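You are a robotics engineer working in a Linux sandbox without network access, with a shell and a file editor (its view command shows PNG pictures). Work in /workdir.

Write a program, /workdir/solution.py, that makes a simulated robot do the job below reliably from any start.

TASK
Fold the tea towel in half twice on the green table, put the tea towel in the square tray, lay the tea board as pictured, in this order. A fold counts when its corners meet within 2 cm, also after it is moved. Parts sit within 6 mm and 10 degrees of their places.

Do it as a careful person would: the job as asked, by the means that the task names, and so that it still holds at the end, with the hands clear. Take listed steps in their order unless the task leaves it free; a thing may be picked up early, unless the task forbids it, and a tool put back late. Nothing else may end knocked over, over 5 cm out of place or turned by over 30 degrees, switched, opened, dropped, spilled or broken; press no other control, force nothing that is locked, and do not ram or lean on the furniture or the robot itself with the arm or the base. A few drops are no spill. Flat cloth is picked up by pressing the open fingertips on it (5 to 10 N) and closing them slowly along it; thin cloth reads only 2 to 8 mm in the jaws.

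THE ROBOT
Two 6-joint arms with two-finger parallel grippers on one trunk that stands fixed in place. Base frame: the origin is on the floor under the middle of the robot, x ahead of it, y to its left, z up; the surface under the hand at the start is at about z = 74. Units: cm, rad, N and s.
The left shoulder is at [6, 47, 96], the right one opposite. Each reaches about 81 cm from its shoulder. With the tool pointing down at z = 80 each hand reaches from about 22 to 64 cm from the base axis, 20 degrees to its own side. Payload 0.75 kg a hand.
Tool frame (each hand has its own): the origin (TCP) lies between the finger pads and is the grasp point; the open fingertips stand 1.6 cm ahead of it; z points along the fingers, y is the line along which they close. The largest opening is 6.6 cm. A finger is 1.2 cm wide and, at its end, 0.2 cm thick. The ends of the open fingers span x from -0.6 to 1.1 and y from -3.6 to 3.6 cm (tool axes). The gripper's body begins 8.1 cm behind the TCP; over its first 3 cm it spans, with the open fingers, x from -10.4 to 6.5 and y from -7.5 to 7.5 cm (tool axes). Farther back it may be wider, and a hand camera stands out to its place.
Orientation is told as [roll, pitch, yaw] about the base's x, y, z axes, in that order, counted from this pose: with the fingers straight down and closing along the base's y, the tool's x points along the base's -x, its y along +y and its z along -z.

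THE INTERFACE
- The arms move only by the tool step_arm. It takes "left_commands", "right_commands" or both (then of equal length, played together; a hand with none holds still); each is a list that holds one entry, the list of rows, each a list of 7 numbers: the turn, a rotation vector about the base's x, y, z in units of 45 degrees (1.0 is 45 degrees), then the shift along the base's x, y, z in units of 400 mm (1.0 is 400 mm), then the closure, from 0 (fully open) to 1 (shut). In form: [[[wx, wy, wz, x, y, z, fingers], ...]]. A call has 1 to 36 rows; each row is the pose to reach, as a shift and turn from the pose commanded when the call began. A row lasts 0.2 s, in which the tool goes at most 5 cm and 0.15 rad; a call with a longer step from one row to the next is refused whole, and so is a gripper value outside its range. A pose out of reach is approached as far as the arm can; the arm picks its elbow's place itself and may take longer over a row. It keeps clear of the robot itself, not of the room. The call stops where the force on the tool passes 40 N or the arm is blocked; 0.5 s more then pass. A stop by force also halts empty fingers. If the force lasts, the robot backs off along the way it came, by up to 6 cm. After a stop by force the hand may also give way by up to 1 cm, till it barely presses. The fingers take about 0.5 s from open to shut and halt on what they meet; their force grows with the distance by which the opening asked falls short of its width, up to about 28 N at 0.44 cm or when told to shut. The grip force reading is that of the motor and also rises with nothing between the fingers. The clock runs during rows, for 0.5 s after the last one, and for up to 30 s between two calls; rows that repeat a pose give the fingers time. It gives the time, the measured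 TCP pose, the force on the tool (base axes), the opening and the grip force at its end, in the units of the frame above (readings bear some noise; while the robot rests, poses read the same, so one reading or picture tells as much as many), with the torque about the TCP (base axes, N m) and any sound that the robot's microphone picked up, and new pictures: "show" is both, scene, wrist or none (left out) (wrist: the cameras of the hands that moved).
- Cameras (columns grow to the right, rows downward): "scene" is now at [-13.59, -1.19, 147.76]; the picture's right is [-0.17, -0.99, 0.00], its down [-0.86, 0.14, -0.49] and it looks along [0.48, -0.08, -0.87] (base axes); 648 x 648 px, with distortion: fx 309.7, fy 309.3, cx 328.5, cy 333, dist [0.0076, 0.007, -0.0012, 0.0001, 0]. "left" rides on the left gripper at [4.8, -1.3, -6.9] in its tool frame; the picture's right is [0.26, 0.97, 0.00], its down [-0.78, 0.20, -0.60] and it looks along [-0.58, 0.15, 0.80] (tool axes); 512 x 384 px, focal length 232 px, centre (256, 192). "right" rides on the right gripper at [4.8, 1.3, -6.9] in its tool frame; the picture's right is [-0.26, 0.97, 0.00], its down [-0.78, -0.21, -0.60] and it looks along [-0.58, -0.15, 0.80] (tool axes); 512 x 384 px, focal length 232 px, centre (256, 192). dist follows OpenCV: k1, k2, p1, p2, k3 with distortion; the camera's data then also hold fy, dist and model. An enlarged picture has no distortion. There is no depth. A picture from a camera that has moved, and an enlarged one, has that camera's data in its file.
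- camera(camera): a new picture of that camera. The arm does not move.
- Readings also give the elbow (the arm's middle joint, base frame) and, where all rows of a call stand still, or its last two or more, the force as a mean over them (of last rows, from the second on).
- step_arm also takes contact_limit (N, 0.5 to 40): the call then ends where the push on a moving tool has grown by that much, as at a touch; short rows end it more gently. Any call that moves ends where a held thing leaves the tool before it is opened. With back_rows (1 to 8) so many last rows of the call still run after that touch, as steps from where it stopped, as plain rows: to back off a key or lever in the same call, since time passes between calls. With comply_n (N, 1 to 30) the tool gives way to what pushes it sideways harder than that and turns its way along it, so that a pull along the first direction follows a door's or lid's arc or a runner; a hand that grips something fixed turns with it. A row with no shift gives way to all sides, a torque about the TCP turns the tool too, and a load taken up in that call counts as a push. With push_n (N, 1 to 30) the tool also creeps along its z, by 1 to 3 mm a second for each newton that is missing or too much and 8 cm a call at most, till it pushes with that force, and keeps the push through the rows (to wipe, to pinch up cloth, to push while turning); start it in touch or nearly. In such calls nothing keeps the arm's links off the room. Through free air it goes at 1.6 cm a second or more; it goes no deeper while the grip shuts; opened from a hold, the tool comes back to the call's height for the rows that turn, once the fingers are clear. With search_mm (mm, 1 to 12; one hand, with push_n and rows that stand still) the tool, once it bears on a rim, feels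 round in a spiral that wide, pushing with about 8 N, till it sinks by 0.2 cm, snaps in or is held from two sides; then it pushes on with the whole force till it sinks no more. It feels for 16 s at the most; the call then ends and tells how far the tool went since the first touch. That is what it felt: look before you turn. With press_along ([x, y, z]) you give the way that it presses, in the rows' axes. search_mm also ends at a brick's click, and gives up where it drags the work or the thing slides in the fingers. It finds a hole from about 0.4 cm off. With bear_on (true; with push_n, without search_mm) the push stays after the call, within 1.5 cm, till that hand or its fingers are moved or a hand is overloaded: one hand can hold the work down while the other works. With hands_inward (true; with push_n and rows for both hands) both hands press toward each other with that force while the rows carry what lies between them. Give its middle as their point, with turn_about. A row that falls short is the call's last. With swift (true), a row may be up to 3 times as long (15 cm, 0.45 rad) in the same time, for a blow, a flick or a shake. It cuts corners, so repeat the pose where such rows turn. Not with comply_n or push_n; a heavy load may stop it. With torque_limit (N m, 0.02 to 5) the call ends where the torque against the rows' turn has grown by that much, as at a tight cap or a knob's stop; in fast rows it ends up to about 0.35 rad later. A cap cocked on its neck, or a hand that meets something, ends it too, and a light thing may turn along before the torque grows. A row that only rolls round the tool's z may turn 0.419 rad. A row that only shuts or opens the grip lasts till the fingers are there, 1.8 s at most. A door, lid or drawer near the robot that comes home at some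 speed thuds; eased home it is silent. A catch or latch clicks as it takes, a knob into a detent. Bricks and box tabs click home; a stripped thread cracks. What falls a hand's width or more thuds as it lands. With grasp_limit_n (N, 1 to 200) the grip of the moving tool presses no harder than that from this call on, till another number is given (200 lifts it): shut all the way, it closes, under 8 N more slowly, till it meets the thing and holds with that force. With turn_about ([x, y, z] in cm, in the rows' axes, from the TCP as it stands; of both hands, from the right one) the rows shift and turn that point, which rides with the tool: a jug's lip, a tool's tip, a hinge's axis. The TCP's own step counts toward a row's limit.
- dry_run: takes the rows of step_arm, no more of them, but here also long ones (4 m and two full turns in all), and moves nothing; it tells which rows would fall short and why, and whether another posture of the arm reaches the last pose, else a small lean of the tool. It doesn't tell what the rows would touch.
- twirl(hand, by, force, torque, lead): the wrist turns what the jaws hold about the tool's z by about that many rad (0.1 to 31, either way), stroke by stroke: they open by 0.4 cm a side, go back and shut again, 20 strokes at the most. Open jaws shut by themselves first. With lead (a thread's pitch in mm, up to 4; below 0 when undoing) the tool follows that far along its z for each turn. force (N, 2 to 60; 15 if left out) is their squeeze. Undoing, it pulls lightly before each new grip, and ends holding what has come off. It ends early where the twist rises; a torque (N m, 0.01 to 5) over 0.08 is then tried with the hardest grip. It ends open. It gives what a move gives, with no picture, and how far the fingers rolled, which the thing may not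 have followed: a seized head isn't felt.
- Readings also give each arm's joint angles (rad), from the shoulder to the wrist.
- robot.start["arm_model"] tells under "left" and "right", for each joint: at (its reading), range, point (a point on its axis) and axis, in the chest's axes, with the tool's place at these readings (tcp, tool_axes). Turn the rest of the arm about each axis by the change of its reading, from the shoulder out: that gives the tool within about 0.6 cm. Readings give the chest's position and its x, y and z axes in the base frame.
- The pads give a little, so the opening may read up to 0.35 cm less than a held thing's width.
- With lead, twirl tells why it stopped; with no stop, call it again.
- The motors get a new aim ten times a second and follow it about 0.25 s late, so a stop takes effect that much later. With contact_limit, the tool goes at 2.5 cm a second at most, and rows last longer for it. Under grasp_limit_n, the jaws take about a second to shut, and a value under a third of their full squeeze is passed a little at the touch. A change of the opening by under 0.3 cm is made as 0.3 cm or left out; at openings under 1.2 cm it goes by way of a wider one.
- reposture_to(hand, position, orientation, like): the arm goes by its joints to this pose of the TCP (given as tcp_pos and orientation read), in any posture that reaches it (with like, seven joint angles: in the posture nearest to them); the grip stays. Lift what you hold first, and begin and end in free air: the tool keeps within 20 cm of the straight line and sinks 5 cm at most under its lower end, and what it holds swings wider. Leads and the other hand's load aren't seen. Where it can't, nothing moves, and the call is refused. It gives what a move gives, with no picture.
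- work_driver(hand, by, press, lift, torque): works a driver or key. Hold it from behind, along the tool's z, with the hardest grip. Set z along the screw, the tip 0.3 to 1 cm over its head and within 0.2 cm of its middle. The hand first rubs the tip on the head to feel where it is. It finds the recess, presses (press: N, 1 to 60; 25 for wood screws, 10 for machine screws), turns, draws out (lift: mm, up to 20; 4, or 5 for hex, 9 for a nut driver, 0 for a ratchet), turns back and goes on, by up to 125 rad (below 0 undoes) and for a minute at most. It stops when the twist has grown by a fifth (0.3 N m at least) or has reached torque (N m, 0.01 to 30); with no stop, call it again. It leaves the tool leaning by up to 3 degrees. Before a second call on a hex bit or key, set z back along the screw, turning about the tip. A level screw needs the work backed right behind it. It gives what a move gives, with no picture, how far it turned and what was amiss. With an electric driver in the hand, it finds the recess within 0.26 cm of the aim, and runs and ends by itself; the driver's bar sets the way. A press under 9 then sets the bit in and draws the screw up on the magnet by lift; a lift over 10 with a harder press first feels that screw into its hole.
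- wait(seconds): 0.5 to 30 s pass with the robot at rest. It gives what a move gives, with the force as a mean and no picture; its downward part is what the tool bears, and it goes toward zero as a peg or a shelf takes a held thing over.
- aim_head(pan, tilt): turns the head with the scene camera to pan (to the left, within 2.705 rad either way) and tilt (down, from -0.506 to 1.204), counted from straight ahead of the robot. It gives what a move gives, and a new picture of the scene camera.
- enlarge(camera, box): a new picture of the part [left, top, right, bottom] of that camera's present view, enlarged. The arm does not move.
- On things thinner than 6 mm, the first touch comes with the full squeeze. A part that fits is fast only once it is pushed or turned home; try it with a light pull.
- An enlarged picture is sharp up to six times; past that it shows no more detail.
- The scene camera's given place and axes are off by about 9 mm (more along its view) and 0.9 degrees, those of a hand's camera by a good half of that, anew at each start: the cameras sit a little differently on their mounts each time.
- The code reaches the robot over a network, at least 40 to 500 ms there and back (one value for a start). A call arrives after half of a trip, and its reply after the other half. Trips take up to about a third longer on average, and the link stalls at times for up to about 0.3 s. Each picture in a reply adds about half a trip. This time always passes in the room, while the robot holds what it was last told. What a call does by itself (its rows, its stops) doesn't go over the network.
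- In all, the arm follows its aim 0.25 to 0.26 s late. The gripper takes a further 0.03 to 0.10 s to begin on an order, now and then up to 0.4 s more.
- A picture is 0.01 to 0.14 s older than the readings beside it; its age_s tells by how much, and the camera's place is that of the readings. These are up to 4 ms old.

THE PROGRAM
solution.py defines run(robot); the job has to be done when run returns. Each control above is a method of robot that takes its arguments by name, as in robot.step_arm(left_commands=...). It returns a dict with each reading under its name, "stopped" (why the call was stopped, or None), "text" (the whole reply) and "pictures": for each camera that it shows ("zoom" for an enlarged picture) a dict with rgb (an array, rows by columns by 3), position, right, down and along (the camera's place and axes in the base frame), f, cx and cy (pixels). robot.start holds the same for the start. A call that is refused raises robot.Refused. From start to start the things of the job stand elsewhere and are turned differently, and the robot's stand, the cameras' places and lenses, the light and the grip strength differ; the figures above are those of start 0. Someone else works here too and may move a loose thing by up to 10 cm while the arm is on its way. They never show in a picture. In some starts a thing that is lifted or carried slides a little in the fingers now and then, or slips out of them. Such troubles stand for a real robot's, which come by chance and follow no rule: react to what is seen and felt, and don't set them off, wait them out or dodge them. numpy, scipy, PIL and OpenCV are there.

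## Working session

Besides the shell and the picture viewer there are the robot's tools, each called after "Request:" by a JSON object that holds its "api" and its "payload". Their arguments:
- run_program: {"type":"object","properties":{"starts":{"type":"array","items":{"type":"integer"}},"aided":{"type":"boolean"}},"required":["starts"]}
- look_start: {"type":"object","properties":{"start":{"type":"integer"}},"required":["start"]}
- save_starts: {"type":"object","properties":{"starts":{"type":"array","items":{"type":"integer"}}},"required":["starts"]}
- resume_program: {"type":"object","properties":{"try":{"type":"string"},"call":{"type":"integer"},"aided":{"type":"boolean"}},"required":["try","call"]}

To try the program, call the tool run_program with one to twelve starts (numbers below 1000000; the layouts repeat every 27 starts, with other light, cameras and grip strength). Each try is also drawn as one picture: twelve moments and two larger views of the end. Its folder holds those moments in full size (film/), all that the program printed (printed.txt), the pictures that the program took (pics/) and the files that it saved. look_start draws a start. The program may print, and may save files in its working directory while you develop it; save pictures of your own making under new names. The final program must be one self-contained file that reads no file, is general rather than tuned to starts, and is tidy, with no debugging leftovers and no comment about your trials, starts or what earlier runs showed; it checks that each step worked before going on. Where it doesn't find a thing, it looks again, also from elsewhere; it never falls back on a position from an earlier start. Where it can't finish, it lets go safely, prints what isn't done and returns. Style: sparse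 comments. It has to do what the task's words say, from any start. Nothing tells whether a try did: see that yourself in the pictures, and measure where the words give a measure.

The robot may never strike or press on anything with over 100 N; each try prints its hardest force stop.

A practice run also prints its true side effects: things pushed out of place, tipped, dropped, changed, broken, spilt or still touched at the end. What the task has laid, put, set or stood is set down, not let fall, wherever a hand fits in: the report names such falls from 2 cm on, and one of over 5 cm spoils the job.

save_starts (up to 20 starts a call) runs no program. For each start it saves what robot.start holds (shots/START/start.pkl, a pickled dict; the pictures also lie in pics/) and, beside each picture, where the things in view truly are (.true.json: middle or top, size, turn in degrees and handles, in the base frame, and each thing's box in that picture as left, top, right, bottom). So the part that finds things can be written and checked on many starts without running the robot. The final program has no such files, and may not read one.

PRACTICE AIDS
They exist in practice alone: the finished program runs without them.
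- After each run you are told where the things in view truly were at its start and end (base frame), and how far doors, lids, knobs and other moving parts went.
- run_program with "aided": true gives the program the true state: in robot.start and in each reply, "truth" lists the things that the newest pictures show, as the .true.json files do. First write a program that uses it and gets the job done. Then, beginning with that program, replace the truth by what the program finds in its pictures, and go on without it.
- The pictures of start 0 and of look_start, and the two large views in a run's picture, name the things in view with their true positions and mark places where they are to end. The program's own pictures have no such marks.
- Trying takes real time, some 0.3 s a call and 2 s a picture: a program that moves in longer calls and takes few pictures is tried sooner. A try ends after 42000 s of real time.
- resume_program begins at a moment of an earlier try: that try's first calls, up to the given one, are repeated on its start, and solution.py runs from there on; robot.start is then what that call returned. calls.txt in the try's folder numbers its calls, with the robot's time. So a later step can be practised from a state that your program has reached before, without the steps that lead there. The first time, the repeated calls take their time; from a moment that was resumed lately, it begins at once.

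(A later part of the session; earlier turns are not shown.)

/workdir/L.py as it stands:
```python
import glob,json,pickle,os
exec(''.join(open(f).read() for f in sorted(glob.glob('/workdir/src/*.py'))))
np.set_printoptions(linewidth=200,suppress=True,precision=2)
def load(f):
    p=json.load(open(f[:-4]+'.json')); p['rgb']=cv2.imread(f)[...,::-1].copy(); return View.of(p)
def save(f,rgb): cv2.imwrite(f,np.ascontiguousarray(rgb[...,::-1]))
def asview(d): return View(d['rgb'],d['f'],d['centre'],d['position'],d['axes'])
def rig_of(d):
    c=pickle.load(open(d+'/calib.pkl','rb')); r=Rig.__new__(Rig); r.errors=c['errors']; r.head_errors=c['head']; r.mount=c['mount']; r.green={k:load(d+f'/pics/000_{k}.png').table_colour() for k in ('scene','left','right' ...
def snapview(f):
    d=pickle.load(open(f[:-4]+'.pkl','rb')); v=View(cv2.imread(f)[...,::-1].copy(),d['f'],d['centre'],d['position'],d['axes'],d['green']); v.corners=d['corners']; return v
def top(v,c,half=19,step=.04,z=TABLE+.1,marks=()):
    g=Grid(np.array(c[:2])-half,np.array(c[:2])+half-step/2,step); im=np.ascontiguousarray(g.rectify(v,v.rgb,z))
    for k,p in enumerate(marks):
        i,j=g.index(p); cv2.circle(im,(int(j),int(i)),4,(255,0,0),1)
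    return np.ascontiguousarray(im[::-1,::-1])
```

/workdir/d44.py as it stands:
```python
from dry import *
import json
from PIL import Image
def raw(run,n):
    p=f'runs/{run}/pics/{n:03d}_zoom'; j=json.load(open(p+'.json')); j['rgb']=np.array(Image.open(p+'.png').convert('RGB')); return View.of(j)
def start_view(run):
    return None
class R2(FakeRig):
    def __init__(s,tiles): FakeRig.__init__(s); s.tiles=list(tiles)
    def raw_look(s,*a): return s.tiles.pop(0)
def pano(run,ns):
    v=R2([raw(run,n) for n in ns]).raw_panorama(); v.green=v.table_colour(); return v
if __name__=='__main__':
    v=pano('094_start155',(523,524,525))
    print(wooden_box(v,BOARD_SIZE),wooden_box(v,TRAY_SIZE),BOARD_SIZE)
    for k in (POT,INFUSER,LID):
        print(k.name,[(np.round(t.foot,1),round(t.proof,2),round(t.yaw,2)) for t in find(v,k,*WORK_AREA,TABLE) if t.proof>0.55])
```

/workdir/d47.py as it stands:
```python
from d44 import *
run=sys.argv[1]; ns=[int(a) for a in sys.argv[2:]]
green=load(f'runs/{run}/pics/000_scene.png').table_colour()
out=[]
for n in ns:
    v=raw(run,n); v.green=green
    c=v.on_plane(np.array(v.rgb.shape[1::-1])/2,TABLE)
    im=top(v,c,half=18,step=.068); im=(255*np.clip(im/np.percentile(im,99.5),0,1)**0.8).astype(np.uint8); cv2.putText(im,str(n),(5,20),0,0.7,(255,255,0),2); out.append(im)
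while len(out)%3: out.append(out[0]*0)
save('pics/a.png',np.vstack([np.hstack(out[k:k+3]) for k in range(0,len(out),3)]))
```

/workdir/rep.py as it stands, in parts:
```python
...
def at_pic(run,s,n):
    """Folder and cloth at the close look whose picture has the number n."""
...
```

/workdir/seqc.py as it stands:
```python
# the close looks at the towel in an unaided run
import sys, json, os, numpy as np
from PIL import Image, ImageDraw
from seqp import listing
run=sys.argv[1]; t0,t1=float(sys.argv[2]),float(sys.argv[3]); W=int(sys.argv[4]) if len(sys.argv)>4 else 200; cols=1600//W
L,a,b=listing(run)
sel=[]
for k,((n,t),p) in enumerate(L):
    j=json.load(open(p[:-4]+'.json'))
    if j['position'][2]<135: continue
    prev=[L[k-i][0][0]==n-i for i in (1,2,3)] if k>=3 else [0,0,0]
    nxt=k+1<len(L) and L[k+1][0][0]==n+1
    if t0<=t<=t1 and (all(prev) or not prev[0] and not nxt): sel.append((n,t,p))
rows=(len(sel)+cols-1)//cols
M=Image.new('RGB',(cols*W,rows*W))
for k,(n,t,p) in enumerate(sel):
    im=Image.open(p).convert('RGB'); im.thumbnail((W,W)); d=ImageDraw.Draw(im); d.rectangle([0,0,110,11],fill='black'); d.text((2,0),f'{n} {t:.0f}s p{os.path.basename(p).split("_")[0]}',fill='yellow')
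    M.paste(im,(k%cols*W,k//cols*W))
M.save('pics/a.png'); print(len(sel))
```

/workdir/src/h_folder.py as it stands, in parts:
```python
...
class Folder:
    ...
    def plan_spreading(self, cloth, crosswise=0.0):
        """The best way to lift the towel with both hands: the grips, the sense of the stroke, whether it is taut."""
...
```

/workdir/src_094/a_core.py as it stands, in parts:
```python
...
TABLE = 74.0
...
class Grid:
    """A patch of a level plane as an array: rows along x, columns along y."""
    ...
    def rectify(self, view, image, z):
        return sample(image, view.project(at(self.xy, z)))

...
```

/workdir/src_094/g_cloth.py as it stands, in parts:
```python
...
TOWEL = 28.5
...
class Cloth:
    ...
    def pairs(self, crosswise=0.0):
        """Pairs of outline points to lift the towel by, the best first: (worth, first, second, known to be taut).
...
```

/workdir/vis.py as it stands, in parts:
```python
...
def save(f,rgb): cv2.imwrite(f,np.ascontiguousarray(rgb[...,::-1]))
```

```bash
cd /workdir; python d47.py 094_start153 440 457 482 508 527 545; cp pics/a.png pics/b.png; python seqc.py runs/094_start152 0 2000 200; cat exp/t3.py; ls exp | tail -30; grep -n "" runs/094_start153/calls.txt | sed -n 385,400p
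```

```text
51
def fingers(rig,h):
    p,a=rig.pose(h); o=rig.opening(h)/2
    return np.round([p+a@(PAD+[0,s*o,0])-[0,0,TABLE] for s in (1,-1)],2).tolist()
def watch_folder(detail=False):
    trace(Folder,'fetch','unpinch','spread_by_one','stretch','trail','put_down','fold_once','fold_again','to_tray','lies_flat')
    def wrapm(name,after,before=None):
        f=getattr(Folder,name)
        def g(self,*a,**k):
            if before: before(self,*a)
            r=f(self,*a,**k); after(self,r,*a); return r
        setattr(Folder,name,g)
    def after_pinch(self,r,grips,*a):
        log(f'#{self.rig.robot.n} t={self.rig.robot.t} pinch',r,[(h,g.xy,round(np.degrees(g.yaw)),round(np.degrees(g.pitch)),'tip-aim',self.tips(h)-at(g.xy,TABLE),self.rig.opening(h)) for h,g in grips.items()])
    wrapm('pinch',after_pinch)
    def after_plan(self,r,cloth,*a): log('   plan',round(float(next(cloth.pairs())[0]),1),r and r[1:])
    wrapm('plan_spreading',after_plan)
    if detail:
        def mid(self): 
            hs=[h for h in HANDS if self.tips(h)[2]<TABLE+25] or HANDS; return np.mean([self.tips(h) for h in hs],0)
        def sn(self,tag): m=mid(self); snap(self.rig,m[:2],tag,13,max(TABLE,m[2]-6))
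        def after_follow(self,r,steps):
            log('      follow',r,[(h,self.tips(h)-[0,0,TABLE],'err',self.rig.position(h)-p[0]) for h,p in steps[-1].items()])
            if len(steps)>1: sn(self,'f')
        wrapm('follow',after_follow)
        wrapm('press',lambda self,r,grips,*a:log('      pressed',[(h,self.tips(h)-at(g.xy,TABLE)) for h,g in grips.items()]))
    def look(self,points,margin=3.0,floor=TABLE):
        rig=self.rig; view=rig.look("scene",at(points,floor),margin); t=rig.robot.truth.get('tea towel',{})
        n=f's{rig.robot.n:03d}'; cv2.imwrite(n+'.png',view.rgb[...,::-1]); tr=towel_truth(rig) if t else None
        pickle.dump(dict(f=view.f,centre=view.centre,position=view.position,axes=view.axes,green=view.green,corners=tr,floor=floor,ground=np.packbits(self.scene.ground),middle=(np.min(points,0)+np.max(points,0))/2,others=np.packbits(grown(self.scene.pixels_of_things(view),3))),open(n+'.pkl','wb'))
        log(f'#{rig.robot.n} t={rig.robot.t} rt={time.time()-_t0:.0f} SNAP',None if tr is None else np.round(tr-[0,0,TABLE],1).tolist(),'top',t.get('top_z'))
        return Cloth(view,(np.min(points,0)+np.max(points,0))/2,floor,grown(self.scene.pixels_of_things(view),3),self.scene.ground)
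    Folder.look=look
def flaws(cl,w,l):
    try: log('   flaws',cl.flaws(w,l),'corners',cl.corners.tolist() and np.round(cl.corners,1).tolist())
    except Trouble as e: log('   flaws',e)
def mism(rig):
    c=towel_truth(rig); return np.round(np.sort(cdist(c,c)[np.triu_indices(4,1)]),1).tolist()
def resume(robot,path,detail=True):
    d=pickle.load(open(path,'rb')); robot,rig,scene=load_state(robot,path); watch_folder(detail)
    F=Folder.__new__(Folder); F.rig,F.scene,F.porter=rig,scene,Porter(rig,scene); F.__dict__.update(d['folder']); F.map_room()
    return robot,rig,scene,F
e7.py
e8.py
e9.py
h_folder_old.txt
lib0.py
p.py
r14.py
r15.py
r16.py
r17.py
r18.py
r19.py
r20.py
r21.py
r22.py
r23.py
r24.py
t2.py
t3.py
t4.py
t5.py
t6.py
t7.py
t8.py
tl.py
v0.py
v1.py
w1.py
w2.py
w3.py
385:385 700.4 s step_arm
386:386 701.4 s step_arm
387:387 705.0 s step_arm
388:388 706.1 s step_arm
389:389 706.2 s enlarge
390:390 706.5 s enlarge
391:391 706.7 s enlarge
392:392 708.4 s enlarge
393:393 709.8 s step_arm
394:394 710.0 s enlarge
395:395 710.2 s enlarge
396:396 710.4 s enlarge
397:397 712.0 s enlarge
398:398 715.9 s step_arm
399:399 716.9 s step_arm
400:400 718.0 s step_arm
```

View /workdir/pics/b.png

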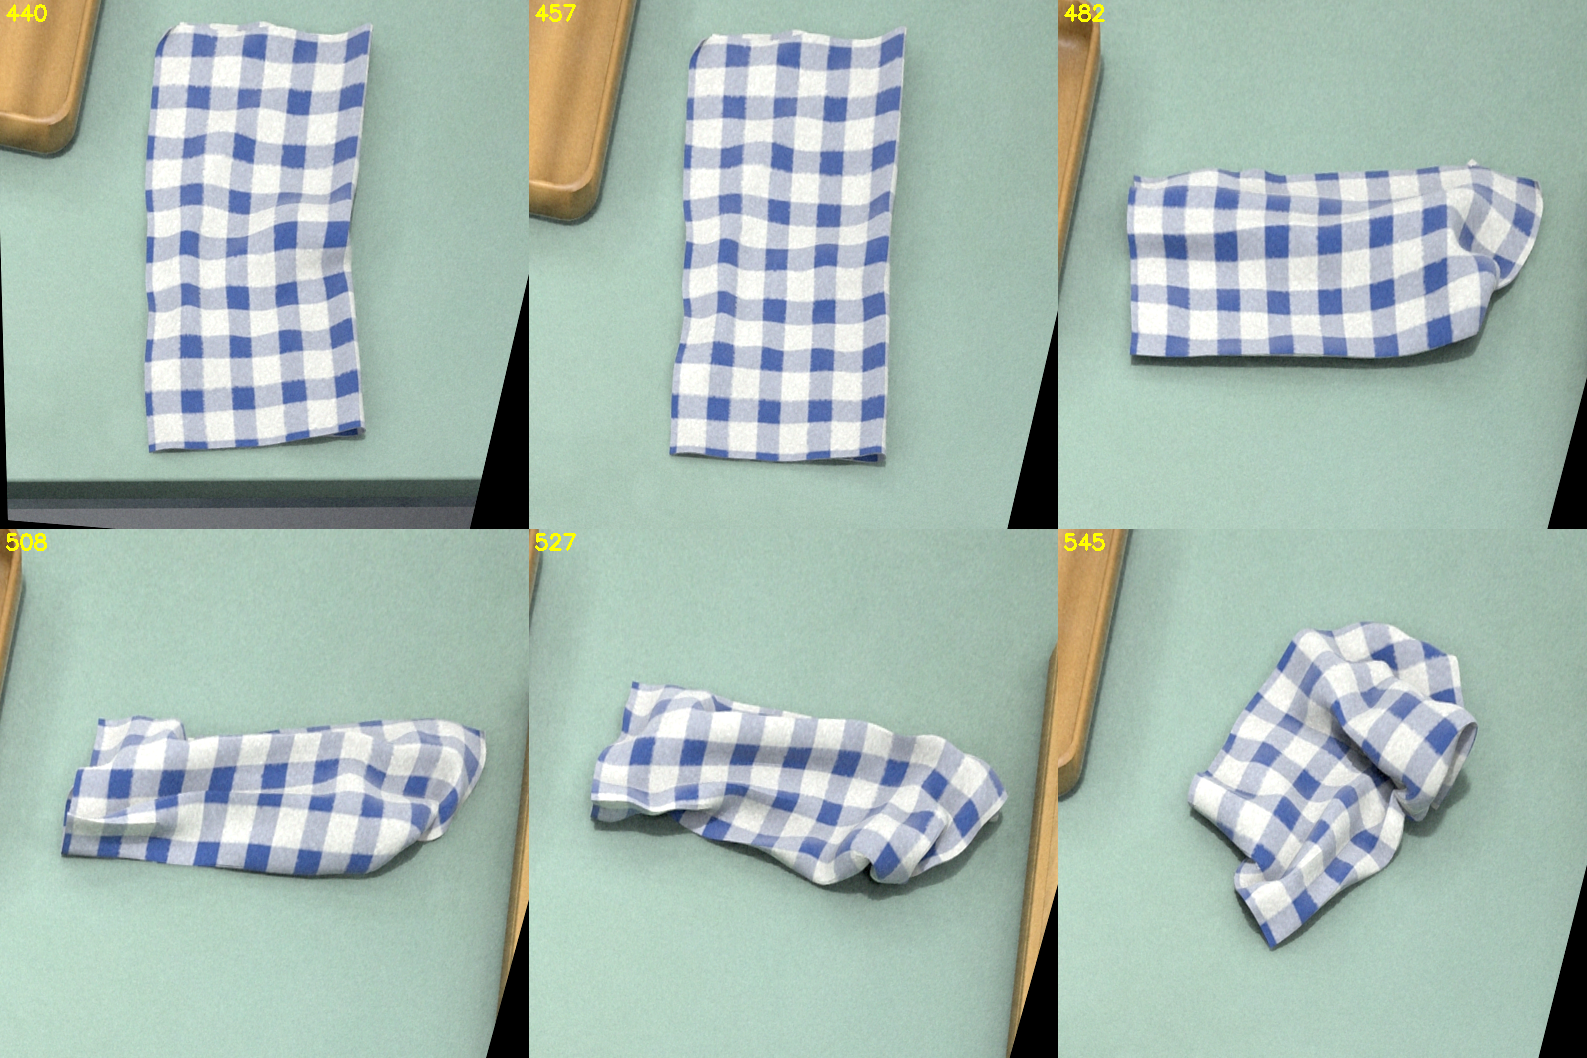

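View /workdir/pics/a.png

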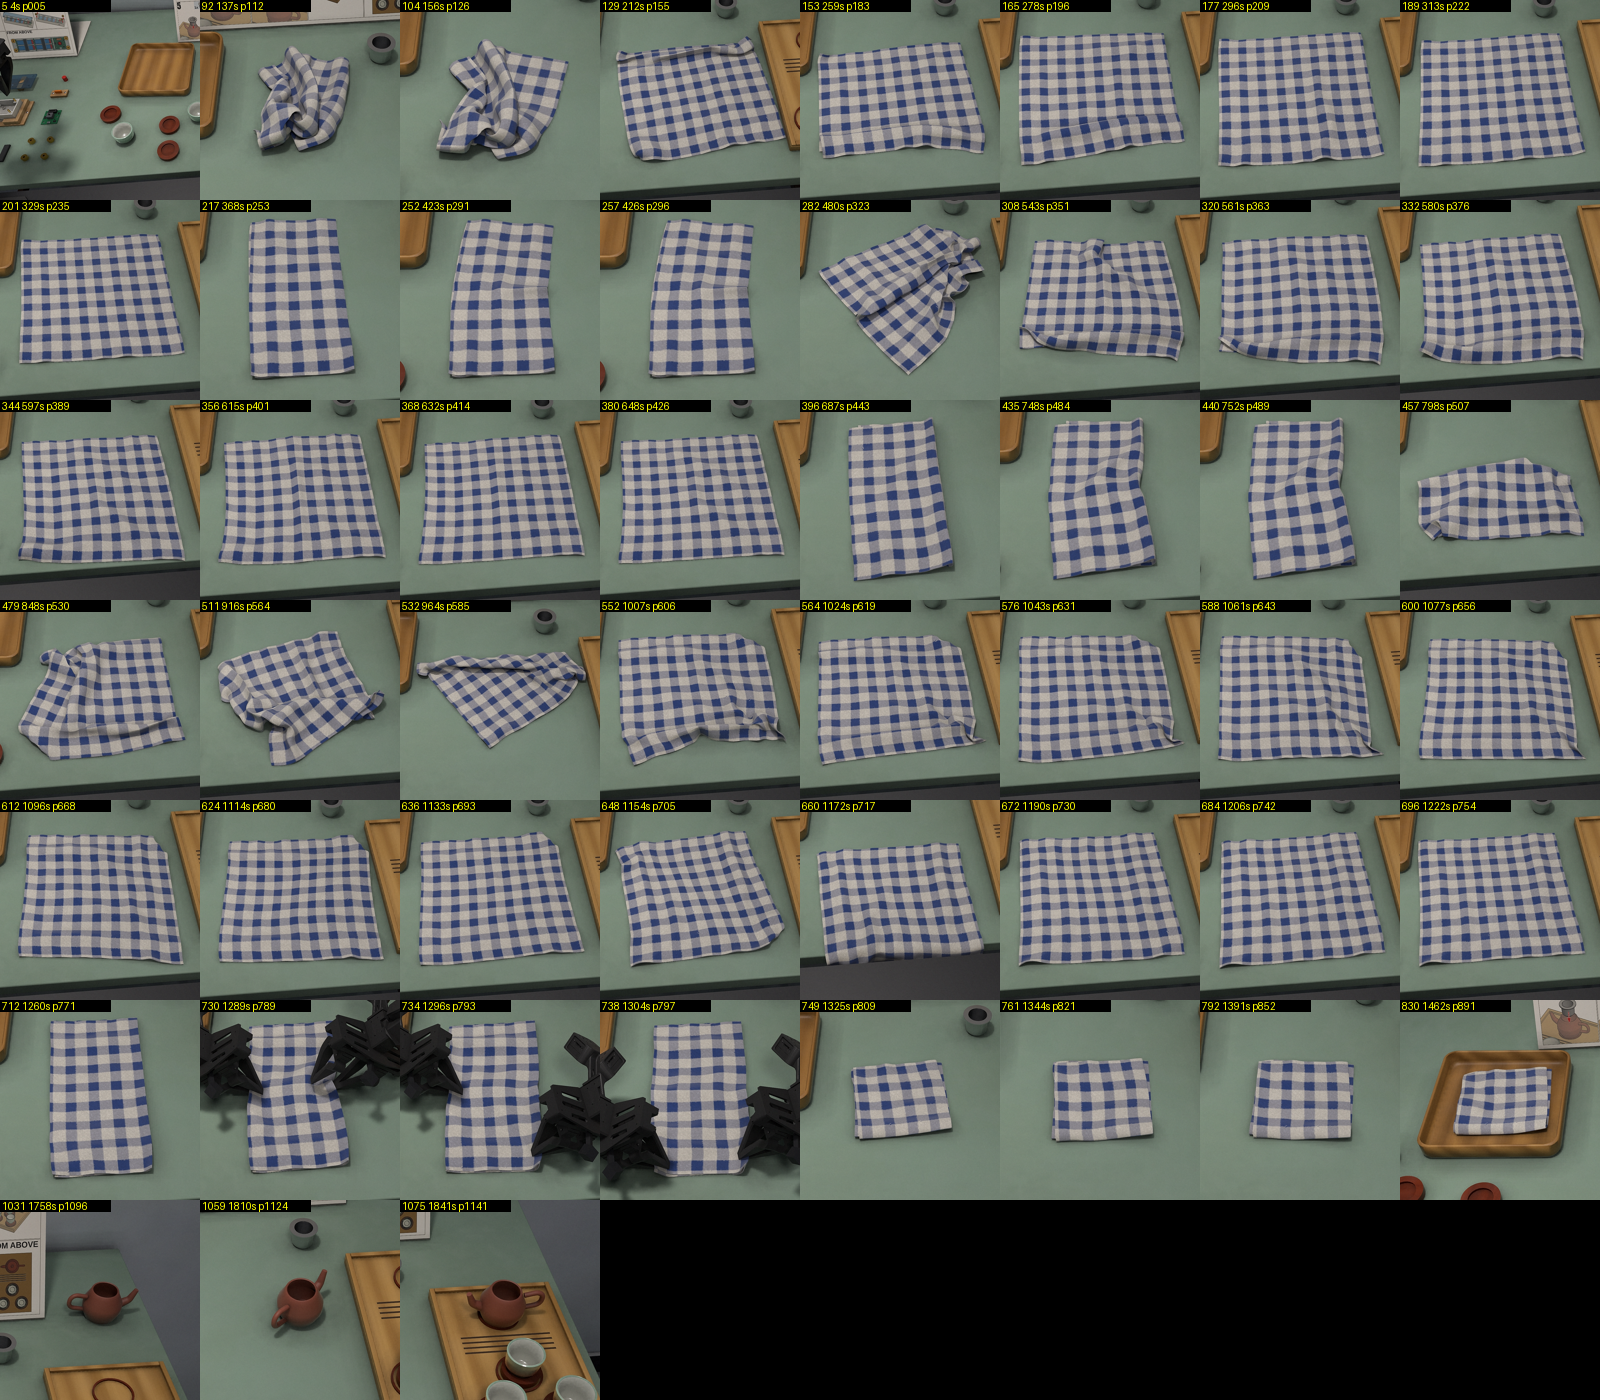

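```bash
cd /workdir; python seqc.py runs/094_start153 700 2000 228; cat > d50.py <<'E'
from rep import *
import sys
out=[]
for n in (482,508,527,545,566,588,612,645,677,701,729,749,772,791,810,831,851,872):
    try: F,c,v=at_pic('094',153,n)
    except Exception as e: print(n,e); continue
    g=Grid(c.middle-20,c.middle+20,0.15); im=g.rectify(v,v.rgb.astype(np.float32),TABLE); im=np.ascontiguousarray(np.clip(im/np.percentile(im,99.5),0,1)[::-1,::-1]*255).astype(np.uint8)
    px=lambda p: tuple(int(x) for x in ((c.middle+20-p)/0.15)[::-1])
    s=''
    for cw,col in ((0,(255,0,0)),(16,(255,255,0))):
        p=F.plan_spreading(c,cw)
        if p:
            a,b=(px(g_.xy) for g_ in p[0].values()); cv2.line(im,a,b,col,1); cv2.circle(im,a,4,col,2); cv2.circle(im,b,4,col,2)
        s+=f' {cw}: {next(c.pairs(cw))[0]:.1f} {p and p[1:]}'
    print(n,round(c.area/TOWEL**2,2),np.ptp(c.outline,axis=0).round(1),s,flush=True)
    cv2.putText(im,str(n),(5,20),0,0.6,(255,255,0),2); out.append(im)
while len(out)%6: out.append(out[0]*0)
Image.fromarray(np.vstack([np.hstack(out[k:k+6]) for k in range(0,len(out),6)])).save('pics/b.png')
E
sed -i '1a from PIL import Image' d50.py; time python d50.py
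```

```text
23
482 0.39 [13.1 28. ]  0: 22.5 (1, np.False_) 16: 33.7 (1, np.False_)
508 0.3 [10.7 28.6]  0: 19.3 (1, np.False_) 16: 26.1 (1, np.False_)
527 0.3 [13.5 28. ]  0: 12.9 (1, np.False_) 16: 23.8 None
545 0.31 [21.6 19.5]  0: 15.3 (1, np.False_) 16: 30.9 (1, np.False_)
566 0.49 [27.1 23.4]  0: 23.3 (1, np.False_) 16: 36.6 (-1, np.False_)
588 0.54 [19.2 31.1]  0: 28.2 (-1, np.False_) 16: 38.2 (1, np.False_)
612 0.69 [24.4 34.1]  0: 28.7 (-1, np.False_) 16: 36.4 (-1, np.False_)
645 0.67 [28.3 28.3]  0: 27.6 (-1, np.False_) 16: 38.3 (1, np.False_)
677 0.58 [19.2 29.4]  0: 28.1 (-1, np.False_) 16: 34.7 (1, np.False_)
701 0.59 [24.  27.7]  0: 26.4 (1, np.True_) 16: 36.6 (1, np.False_)
729 0.56 [27.2 27.6]  0: 24.8 (1, np.False_) 16: 35.2 (-1, np.False_)
749 0.45 [19.3 31.8]  0: 28.9 (1, np.False_) 16: 37.3 (1, np.False_)
772 0.7 [23.3 29.4]  0: 26.8 (-1, np.False_) 16: 42.7 (1, np.False_)
791 0.65 [28.1 25.2]  0: 26.9 (-1, np.False_) 16: 36.7 (-1, np.False_)
810 0.62 [26. 30.]  0: 20.9 (1, np.False_) 16: 34.8 (1, np.False_)
831 0.68 [32.1 24.2]  0: 26.5 (-1, np.False_) 16: 36.1 (1, np.False_)
851 0.6 [19.7 28.6]  0: 21.4 (-1, np.False_) 16: 33.5 (-1, np.False_)
872 0.5 [23.7 29.2]  0: 22.7 (1, np.False_) 16: 33.0 (-1, np.False_)
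real	0m58.832s
user	1m1.358s
sys	0m0.891s
```

View /workdir/pics/b.png

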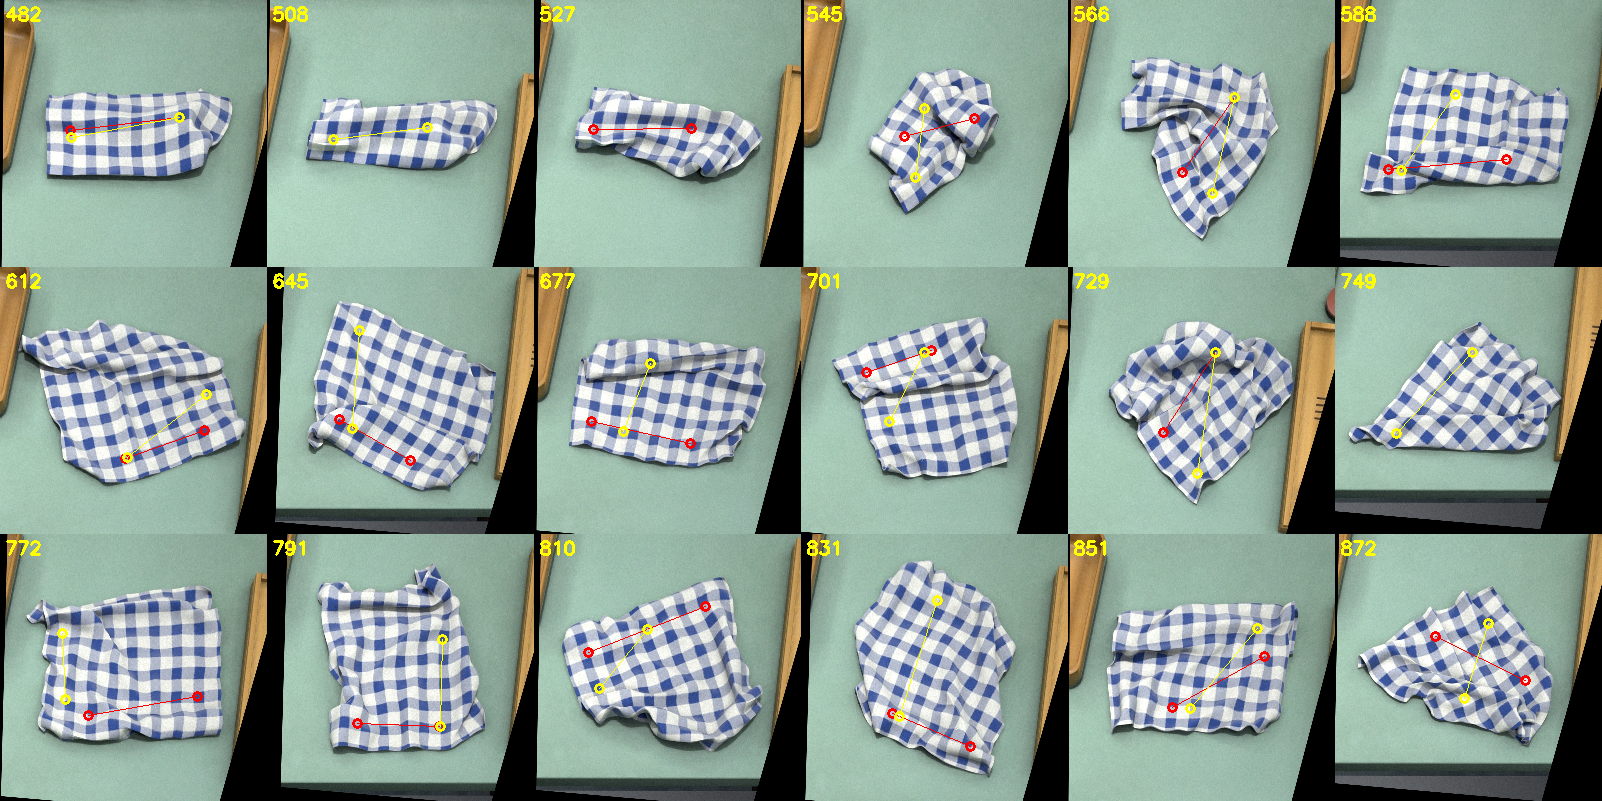

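```bash
cd /workdir; cat d48.py; python d48.py; cat exp/r24.py; cat exp/e18.py
```

```text
import numpy as np
np.set_printoptions(precision=1,suppress=True,linewidth=200)
D={144:([60.8,26.6],[[63.1,35.4,75.7],[63.1,35.8,74.6],[63.3,35.8,74.7],[63.3,35.6,74.9]]),
145:([58.2,22.6],[[63.2,29.9,76.0],[62.4,30.0,74.6],[63.5,30.6,74.6],[63.5,29.9,75.3]]),
146:([59.2,20.7],[[65.4,27.6,75.2],[65.8,27.3,74.6],[65.8,27.5,74.7],[66.2,27.6,74.9]]),
147:([61.2,28.8],[[62.8,38.2,75.3],[62.6,37.9,74.6],[62.9,38.5,74.8],[63.2,38.1,75.3]]),
148:([62.3,27.6],[[62.9,36.9,74.6],[62.8,37.0,75.5],[63.7,37.0,75.5],[63.6,36.8,75.8]]),
149:([57.1,32.1],[[64.2,37.5,75.4],[64.8,38.0,74.6],[65.0,38.0,74.8],[64.3,38.1,75.0]]),
150:([58.6,33.2],[[61.4,42.0,75.0],[62.2,41.7,74.6],[62.2,42.0,74.7],[61.7,42.3,74.8]]),
151:([58.9,17.9],[[65.6,24.6,75.6],[63.3,24.3,74.6],[65.0,25.0,74.6],[65.9,24.5,75.2]]),
152:([60.6,20.5],[[66.8,27.6,75.1],[66.3,27.2,74.6],[67.1,27.2,74.8],[67.1,27.6,74.9]]),
154:([57.6,22.3],[[64.6,28.3,75.0],[65.4,27.7,74.6],[65.1,28.4,74.6],[65.0,28.2,74.8]]),
155:([62.9,21.4],[[67.2,29.7,75.5],[66.3,29.2,74.6],[67.4,29.7,74.9],[66.9,29.6,75.1]])}
for s,(m,c) in D.items():
    c=np.array(c); d=c[:,:2].mean(0)-m; a=np.arctan2(d[1],d[0])-np.pi/4; R=np.array([[np.cos(a),-np.sin(a)],[np.sin(a),np.cos(a)]])
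    o=np.argsort(-c[:,2],kind='stable'); r=np.c_[(c[:,:2]-c[:,:2].mean(0))@R,c[:,2]-74]
    print(s,'max %.2f'%np.linalg.norm(c[:,None]-c,axis=-1).max(),'spin %.2f'%a,*r[o])
144 max 1.17 spin 0.53 [-0.2 -0.2  1.7] [ 0.1 -0.1  0.9] [0.2 0.1 0.7] [-0.   0.2  0.6]
145 max 1.62 spin 0.20 [ 0.  -0.2  2. ] [ 0.3 -0.3  1.3] [-0.8  0.1  0.6] [0.4 0.4 0.6]
146 max 0.85 spin 0.01 [-0.4  0.1  1.2] [0.4 0.1 0.9] [0.  0.  0.7] [-0.  -0.2  0.6]
147 max 0.94 spin 0.61 [-0.   0.1  1.3] [ 0.2 -0.2  1.3] [0.2 0.3 0.8] [-0.4 -0.1  0.6]
148 max 1.39 spin 0.68 [ 0.2 -0.3  1.8] [-0.3  0.3  1.5] [ 0.4 -0.2  1.5] [-0.3  0.2  0.6]
149 max 1.12 spin -0.13 [-0.3 -0.4  1.4] [-0.3  0.2  1. ] [0.4 0.2 0.8] [0.2 0.1 0.6]
150 max 0.94 spin 0.43 [-0.4  0.2  1. ] [-0.   0.3  0.8] [ 0.3 -0.1  0.7] [ 0.2 -0.4  0.6]
151 max 2.68 spin 0.05 [ 0.6 -0.   1.6] [ 0.9 -0.1  1.2] [-1.7 -0.2  0.6] [0.1 0.4 0.6]
152 max 0.94 spin 0.05 [-0.   0.2  1.1] [0.3 0.2 0.9] [ 0.3 -0.2  0.8] [-0.5 -0.2  0.6]
154 max 1.08 spin -0.12 [-0.4  0.1  1. ] [-0.   0.   0.8] [ 0.4 -0.4  0.6] [0.  0.3 0.6]
155 max 1.37 spin 0.32 [0.3 0.1 1.5] [-0.   0.1  1.1] [ 0.5 -0.   0.9] [-0.7 -0.1  0.6]
CAP=[720,600]
def run(robot): whole(robot,560,2,board_until=0)
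import os
def rel(rig,out=AHEAD,order=None):
    c=towel_truth(rig); d=c[:,:2]-c[:,:2].mean(0); o=dict(zip('TABU',order))
    return ' '.join(f'{n}({d[o[n]]@out:.1f},{d[o[n]]@left_of(out):.1f},z{c[o[n],2]-TABLE:.1f})' for n in 'ATUB')+' top %.1f'%(rig.robot.truth['tea towel']['top_z']-TABLE)
def layers(c0,far):
    d=c0[:,:2]-c0[:,:2].mean(0); s=1 if far=='right' else -1
    return [int(np.argmax(d@(s*np.array(w)))) for w in ([1,1],[-1,1],[-1,-1],[1,-1])]
def strip_rel(rig,o):
    c=towel_truth(rig); return f'T-A {np.round(c[o[0]]-c[o[1]],1)[:2]} U-B {np.round(c[o[3]]-c[o[2]],1)[:2]}'
def absl(rig,o):
    c=towel_truth(rig)[o]-[0,0,TABLE]; return ' '.join(f'{n}({p[0]:.1f},{p[1]:.1f},z{p[2]:.1f})' for n,p in zip('ATUB',c[[1,0,3,2]]))
def say2(*a): print(*a); log('>>>',*a)
class Enough(Exception): pass
CAP=[1e9,1e9]
def start_number(): return int(os.getcwd().split('start')[-1].split('/')[0].split('_')[0]) if 'start' in os.getcwd() else 0
def instrument(robot,rig,scene,F,limit=1e9,cycles=9,shots=True):
    prep=F.prepare; S=dict(k=0,phase=0,last=0,cycle=0,spin=0.)
    def prepare():
        if robot.t>CAP[S['cycle']>1]: raise Enough()
        cl=prep(); S['k']+=1; save_state(rig,scene,f"st{robot.n+1:03d}",folder={k:getattr(F,k) for k in ('place','strip','square','headroom')},o=S.get('o'))
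        log('   area %.2f'%(cl.area/TOWEL**2))
        return cl
    F.prepare=prepare
    def hook(name,f):
        g=getattr(F,name); setattr(F,name,lambda *a,**k:f(g,*a,**k))
    def carrying(g,grip,c): r=g(grip,c); S['spin']=r[1][1]; log('   carrying %.1f'%r[0],round(grip.pitch,2),round(grip.yaw,2),np.array(r[1][1:])); return r
    hook('plan_carrying',carrying)
    def turnplan(g,c):
        r=g(c)
        if S['phase']==2: log('   turning %.1f'%r[0],np.round(c,1).tolist(),r[1] and [(h[0],round(p.gather.pitch,2),round(p.entry.pitch,2),round(p.end.pitch,2),round(p.entry.yaw,2),round(p.end.yaw,2),np.abs(p.steps-TURN).max(0).round(2).tolist()) for h,p in r[1].items()])
        return r
    hook('plan_turning',turnplan)
    def halving(g,c,far): r=g(c,far); S.setdefault('fars',{})[far]=r[0]; S['far']=min(S['fars'],key=S['fars'].get); log('   halving',far,r[0],r[2]); return r
    hook('plan_halving',halving)
    def slide(g,gr,s): log('   slide',[(h,x.xy,round(x.pitch,2),np.atleast_2d(s[h])[-1]) for h,x in gr.items()]); return g(gr,s)
    hook('slide',slide)
    def passes(g,*a):
        if robot.t>limit: raise Enough()
        return g(*a)
    hook('plan_spreading',passes)
    def spread(g):
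        S['cycle']+=1
        if S['cycle']>cycles: raise Enough()
        k=S['k']; r=g(); say2('flat after',S['k']-k-1,'t',robot.t); return r
    hook('spread',spread)
    def shot(tag,wrists=''):
        if not shots: return
        hands=HANDS if S['phase']==2 else ['left']; tag=tag if S['phase']==2 else 't'+tag
        tp=[rig.position(h)+TIP*rig.axes(h)[:,2] for h in hands]; m=np.mean(tp,0); snap(rig,m[:2],tag,15,max(TABLE,m[2]-6))
        log('   @',tag,'jaws',*[rig.opening(h) for h in hands],'tips',*[np.round(p-[0,0,TABLE],1) for p in tp],absl(rig,S['o']))
        for h in hands:
            if h[0] in wrists: p=F.tips(h); snap(rig,p[:2],tag+h[0].upper(),6.5,p[2]+1.0,h)
    S['shot']=shot
    def phase(n):
        def f(g,*a,**k):
            S['phase']=S['last']=n
            if n==1: S['c0']=towel_truth(rig); S['fars']={}; log('   before',mism(rig))
            try: return g(*a,**k)
            finally:
                S['phase']=0
                if n==1: S['o']=layers(S['c0'],S['far']); log('LAYERS',S['o'])
        return f
    hook('fold_once',phase(1)); hook('fold_again',phase(2)); hook('to_tray',phase(3))
    def stage(g,cl,len_):
        r=g(cl,len_); o=S['o']
        try: fl=cl.flaws(TOWEL/2,TOWEL/2); fl=f'{np.round(fl[0],1)} {fl[1]:.1f} {fl[2]:.1f} ev {cl.evenness():.2f} corners {np.round(cl.corners,1).tolist()}'
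        except Trouble: fl='-'
        log('   @ stage',r,absl(rig,o),fl); m=mism(rig)
        say2(('','fold1','fold2','tray')[S['last']],'stage',r,*((m[1],strip_rel(rig,o)) if m[2]>20 else (m[-1],rel(rig,heading(S['spin']) if S['last']==3 else AHEAD,o))))
        if r and r==S.get('force'): S['force']=None; say2('FORCED redo'); return 0
        return r
    hook('stage',stage)
    def clamp(g,*a):
        r=g(*a); say2('jaws',[rig.opening(h) for h in a[0]]) if not r else log('   jaws',[rig.opening(h) for h in a[0]]); shot('took','l'); return r
    hook('clamp',clamp)
    def enter(g,*a): r=g(*a); shot('in','lr'); return r
    hook('enter',enter)
    def flatten(g,*a):
        snap(rig,scene.tray[:2],'prepat',13,TRAY_FLOOR); say2('prepat',mism(rig)[-1],rel(rig,heading(S['spin']),S['o'])); return g(*a)
    hook('flatten',flatten)
    def follow(g,steps,**k):
        r=g(steps,**k)
        if S['phase']==2 and k.get('rows')==3: shot('rise','lr')
        if S['phase']==2 and k.get('rows')==4 or S['phase']==3 and k.get('speed')==1.8: shot('land')
        return r
    hook('follow',follow)
    def pressed(g,grips,push):
        r=g(grips,push)
        if S['phase']>=2: log('      press',*[np.round(F.tips(h)-at(x.xy,x.floor),2) for h,x in grips.items()])
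        if S['phase']==3 and 'left' in grips and shots: p=F.tips('left'); snap(rig,p[:2],'toutL',6.5,p[2]+1.0,'left')
        return r
    hook('press',pressed)
    def taking(g,c): r=g(c); S['phase']==3 and log('   taking %.1f'%r[0],np.round(c,1).tolist()); return r
    hook('plan_taking',taking)
    global turning
    turn0=turning
    def turning(hand,grip,start,corners,steps):
        r=turn0(hand,grip,start,corners,steps)
        if S['phase']==2 and rig.closure['left']==1: log('   @ aim',hand,np.round(corners,2).tolist(),'start',start,'grip',grip.xy,'end',np.round(r[-1][0]+TIP*r[-1][1][:,2],2))
        return r
    return S
def keep(rig,v,tag,**kw):
    cv2.imwrite(f'w{rig.robot.n:04d}_{tag}.jpg',v.rgb[...,::-1],[cv2.IMWRITE_JPEG_QUALITY,95]); pickle.dump(dict(f=v.f,centre=v.centre,position=v.position,axes=v.axes,green=v.green,**kw),open(f'w{rig.robot.n:04d}_{tag}.pkl','wb'))
def watch_board():
    trace(Porter,'take','carry','set_aside','search','judge','recheck','make_way')
    for name in ('set_down','travel'):
        def w(f,name=name):
            def g(self,*a):
                r=f(self,*a)
                if not r: log('   FAILED',name)
                return r
            return g
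        setattr(Porter,name,w(getattr(Porter,name)))
    lk=Rig.look
    def look(self,*a,**k): self.robot.view=lk(self,*a,**k); return self.robot.view
    Rig.look=look
    for name in ('observe','in_hand'):
        def w(f,name=name):
            def g(self,hand,a,*b):
                r=f(self,hand,a,*b); kind=a if b else a.kind; exp=b[0] if b else a.foot; got=r[0] if b else (r.foot if r else None)
                t=true_of(self.rig,self.scene,kind,exp); keep(self.rig,self.rig.robot.view,name,kind=kind.name,exp=exp,true=t)
                log(f'   #{self.rig.robot.n} {name} {kind.name} exp',exp,'seen-exp',None if got is None else got-exp,'true-exp',t and t[0]-exp,'tilt',t and t[1],'lev %.1f'%np.degrees(norm(turn_vector(r[1]))) if b else '' if not r else f'{np.degrees(r.tilt):.1f} proof {r.proof:.2f}','open',self.rig.opening(hand))
                return r
            return g
        setattr(Porter,name,w(getattr(Porter,name)))
    fb=Scene.follow_board
    def follow_board(self,view):
        b=self.board; fb(self,view); t=self.rig.robot.truth.get('bamboo tea board')
        if b is not self.board: log('   BOARD moved',self.board-b,'true-mine',t and np.array(t['centre'][:2])-self.rig.robot.gauge-self.board[:2])
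    Scene.follow_board=follow_board
def board_only(robot):
    robot,rig,scene=begin(robot); watch_board(); P=Porter(rig,scene)
    try: P.lay_board()
    except Trouble as e: say2('trouble',e); give_up(rig)
    except Exception: log(traceback.format_exc()); print('crash'); give_up(rig)
    final_report(rig,scene); say2('t',robot.t)
def whole(robot,limit,cycles,shots=True,force=None,board_until=1e9):
    robot,rig,scene=begin(robot); watch_folder(); watch_board(); trace(Folder,'smooth','comb','swivel','retrieve','rub','iron','shift','take_end','hold_border'); trace(Porter,'pull')
    P=Porter(rig,scene); F=Folder(rig,scene,P); log('zone',F.place,F.strip,F.square); instrument(robot,rig,scene,F,limit,cycles,shots)['force']=force
    for step in (F.fold_and_stow,P.lay_board):
        if step==P.lay_board and robot.t>board_until: return
        try: step()
        except Enough: say2('enough'); rig.park()
        except Trouble as e: say2('trouble',e); give_up(rig)
        except Exception: log(traceback.format_exc()); print('crash'); give_up(rig)
    final_report(rig,scene)
```

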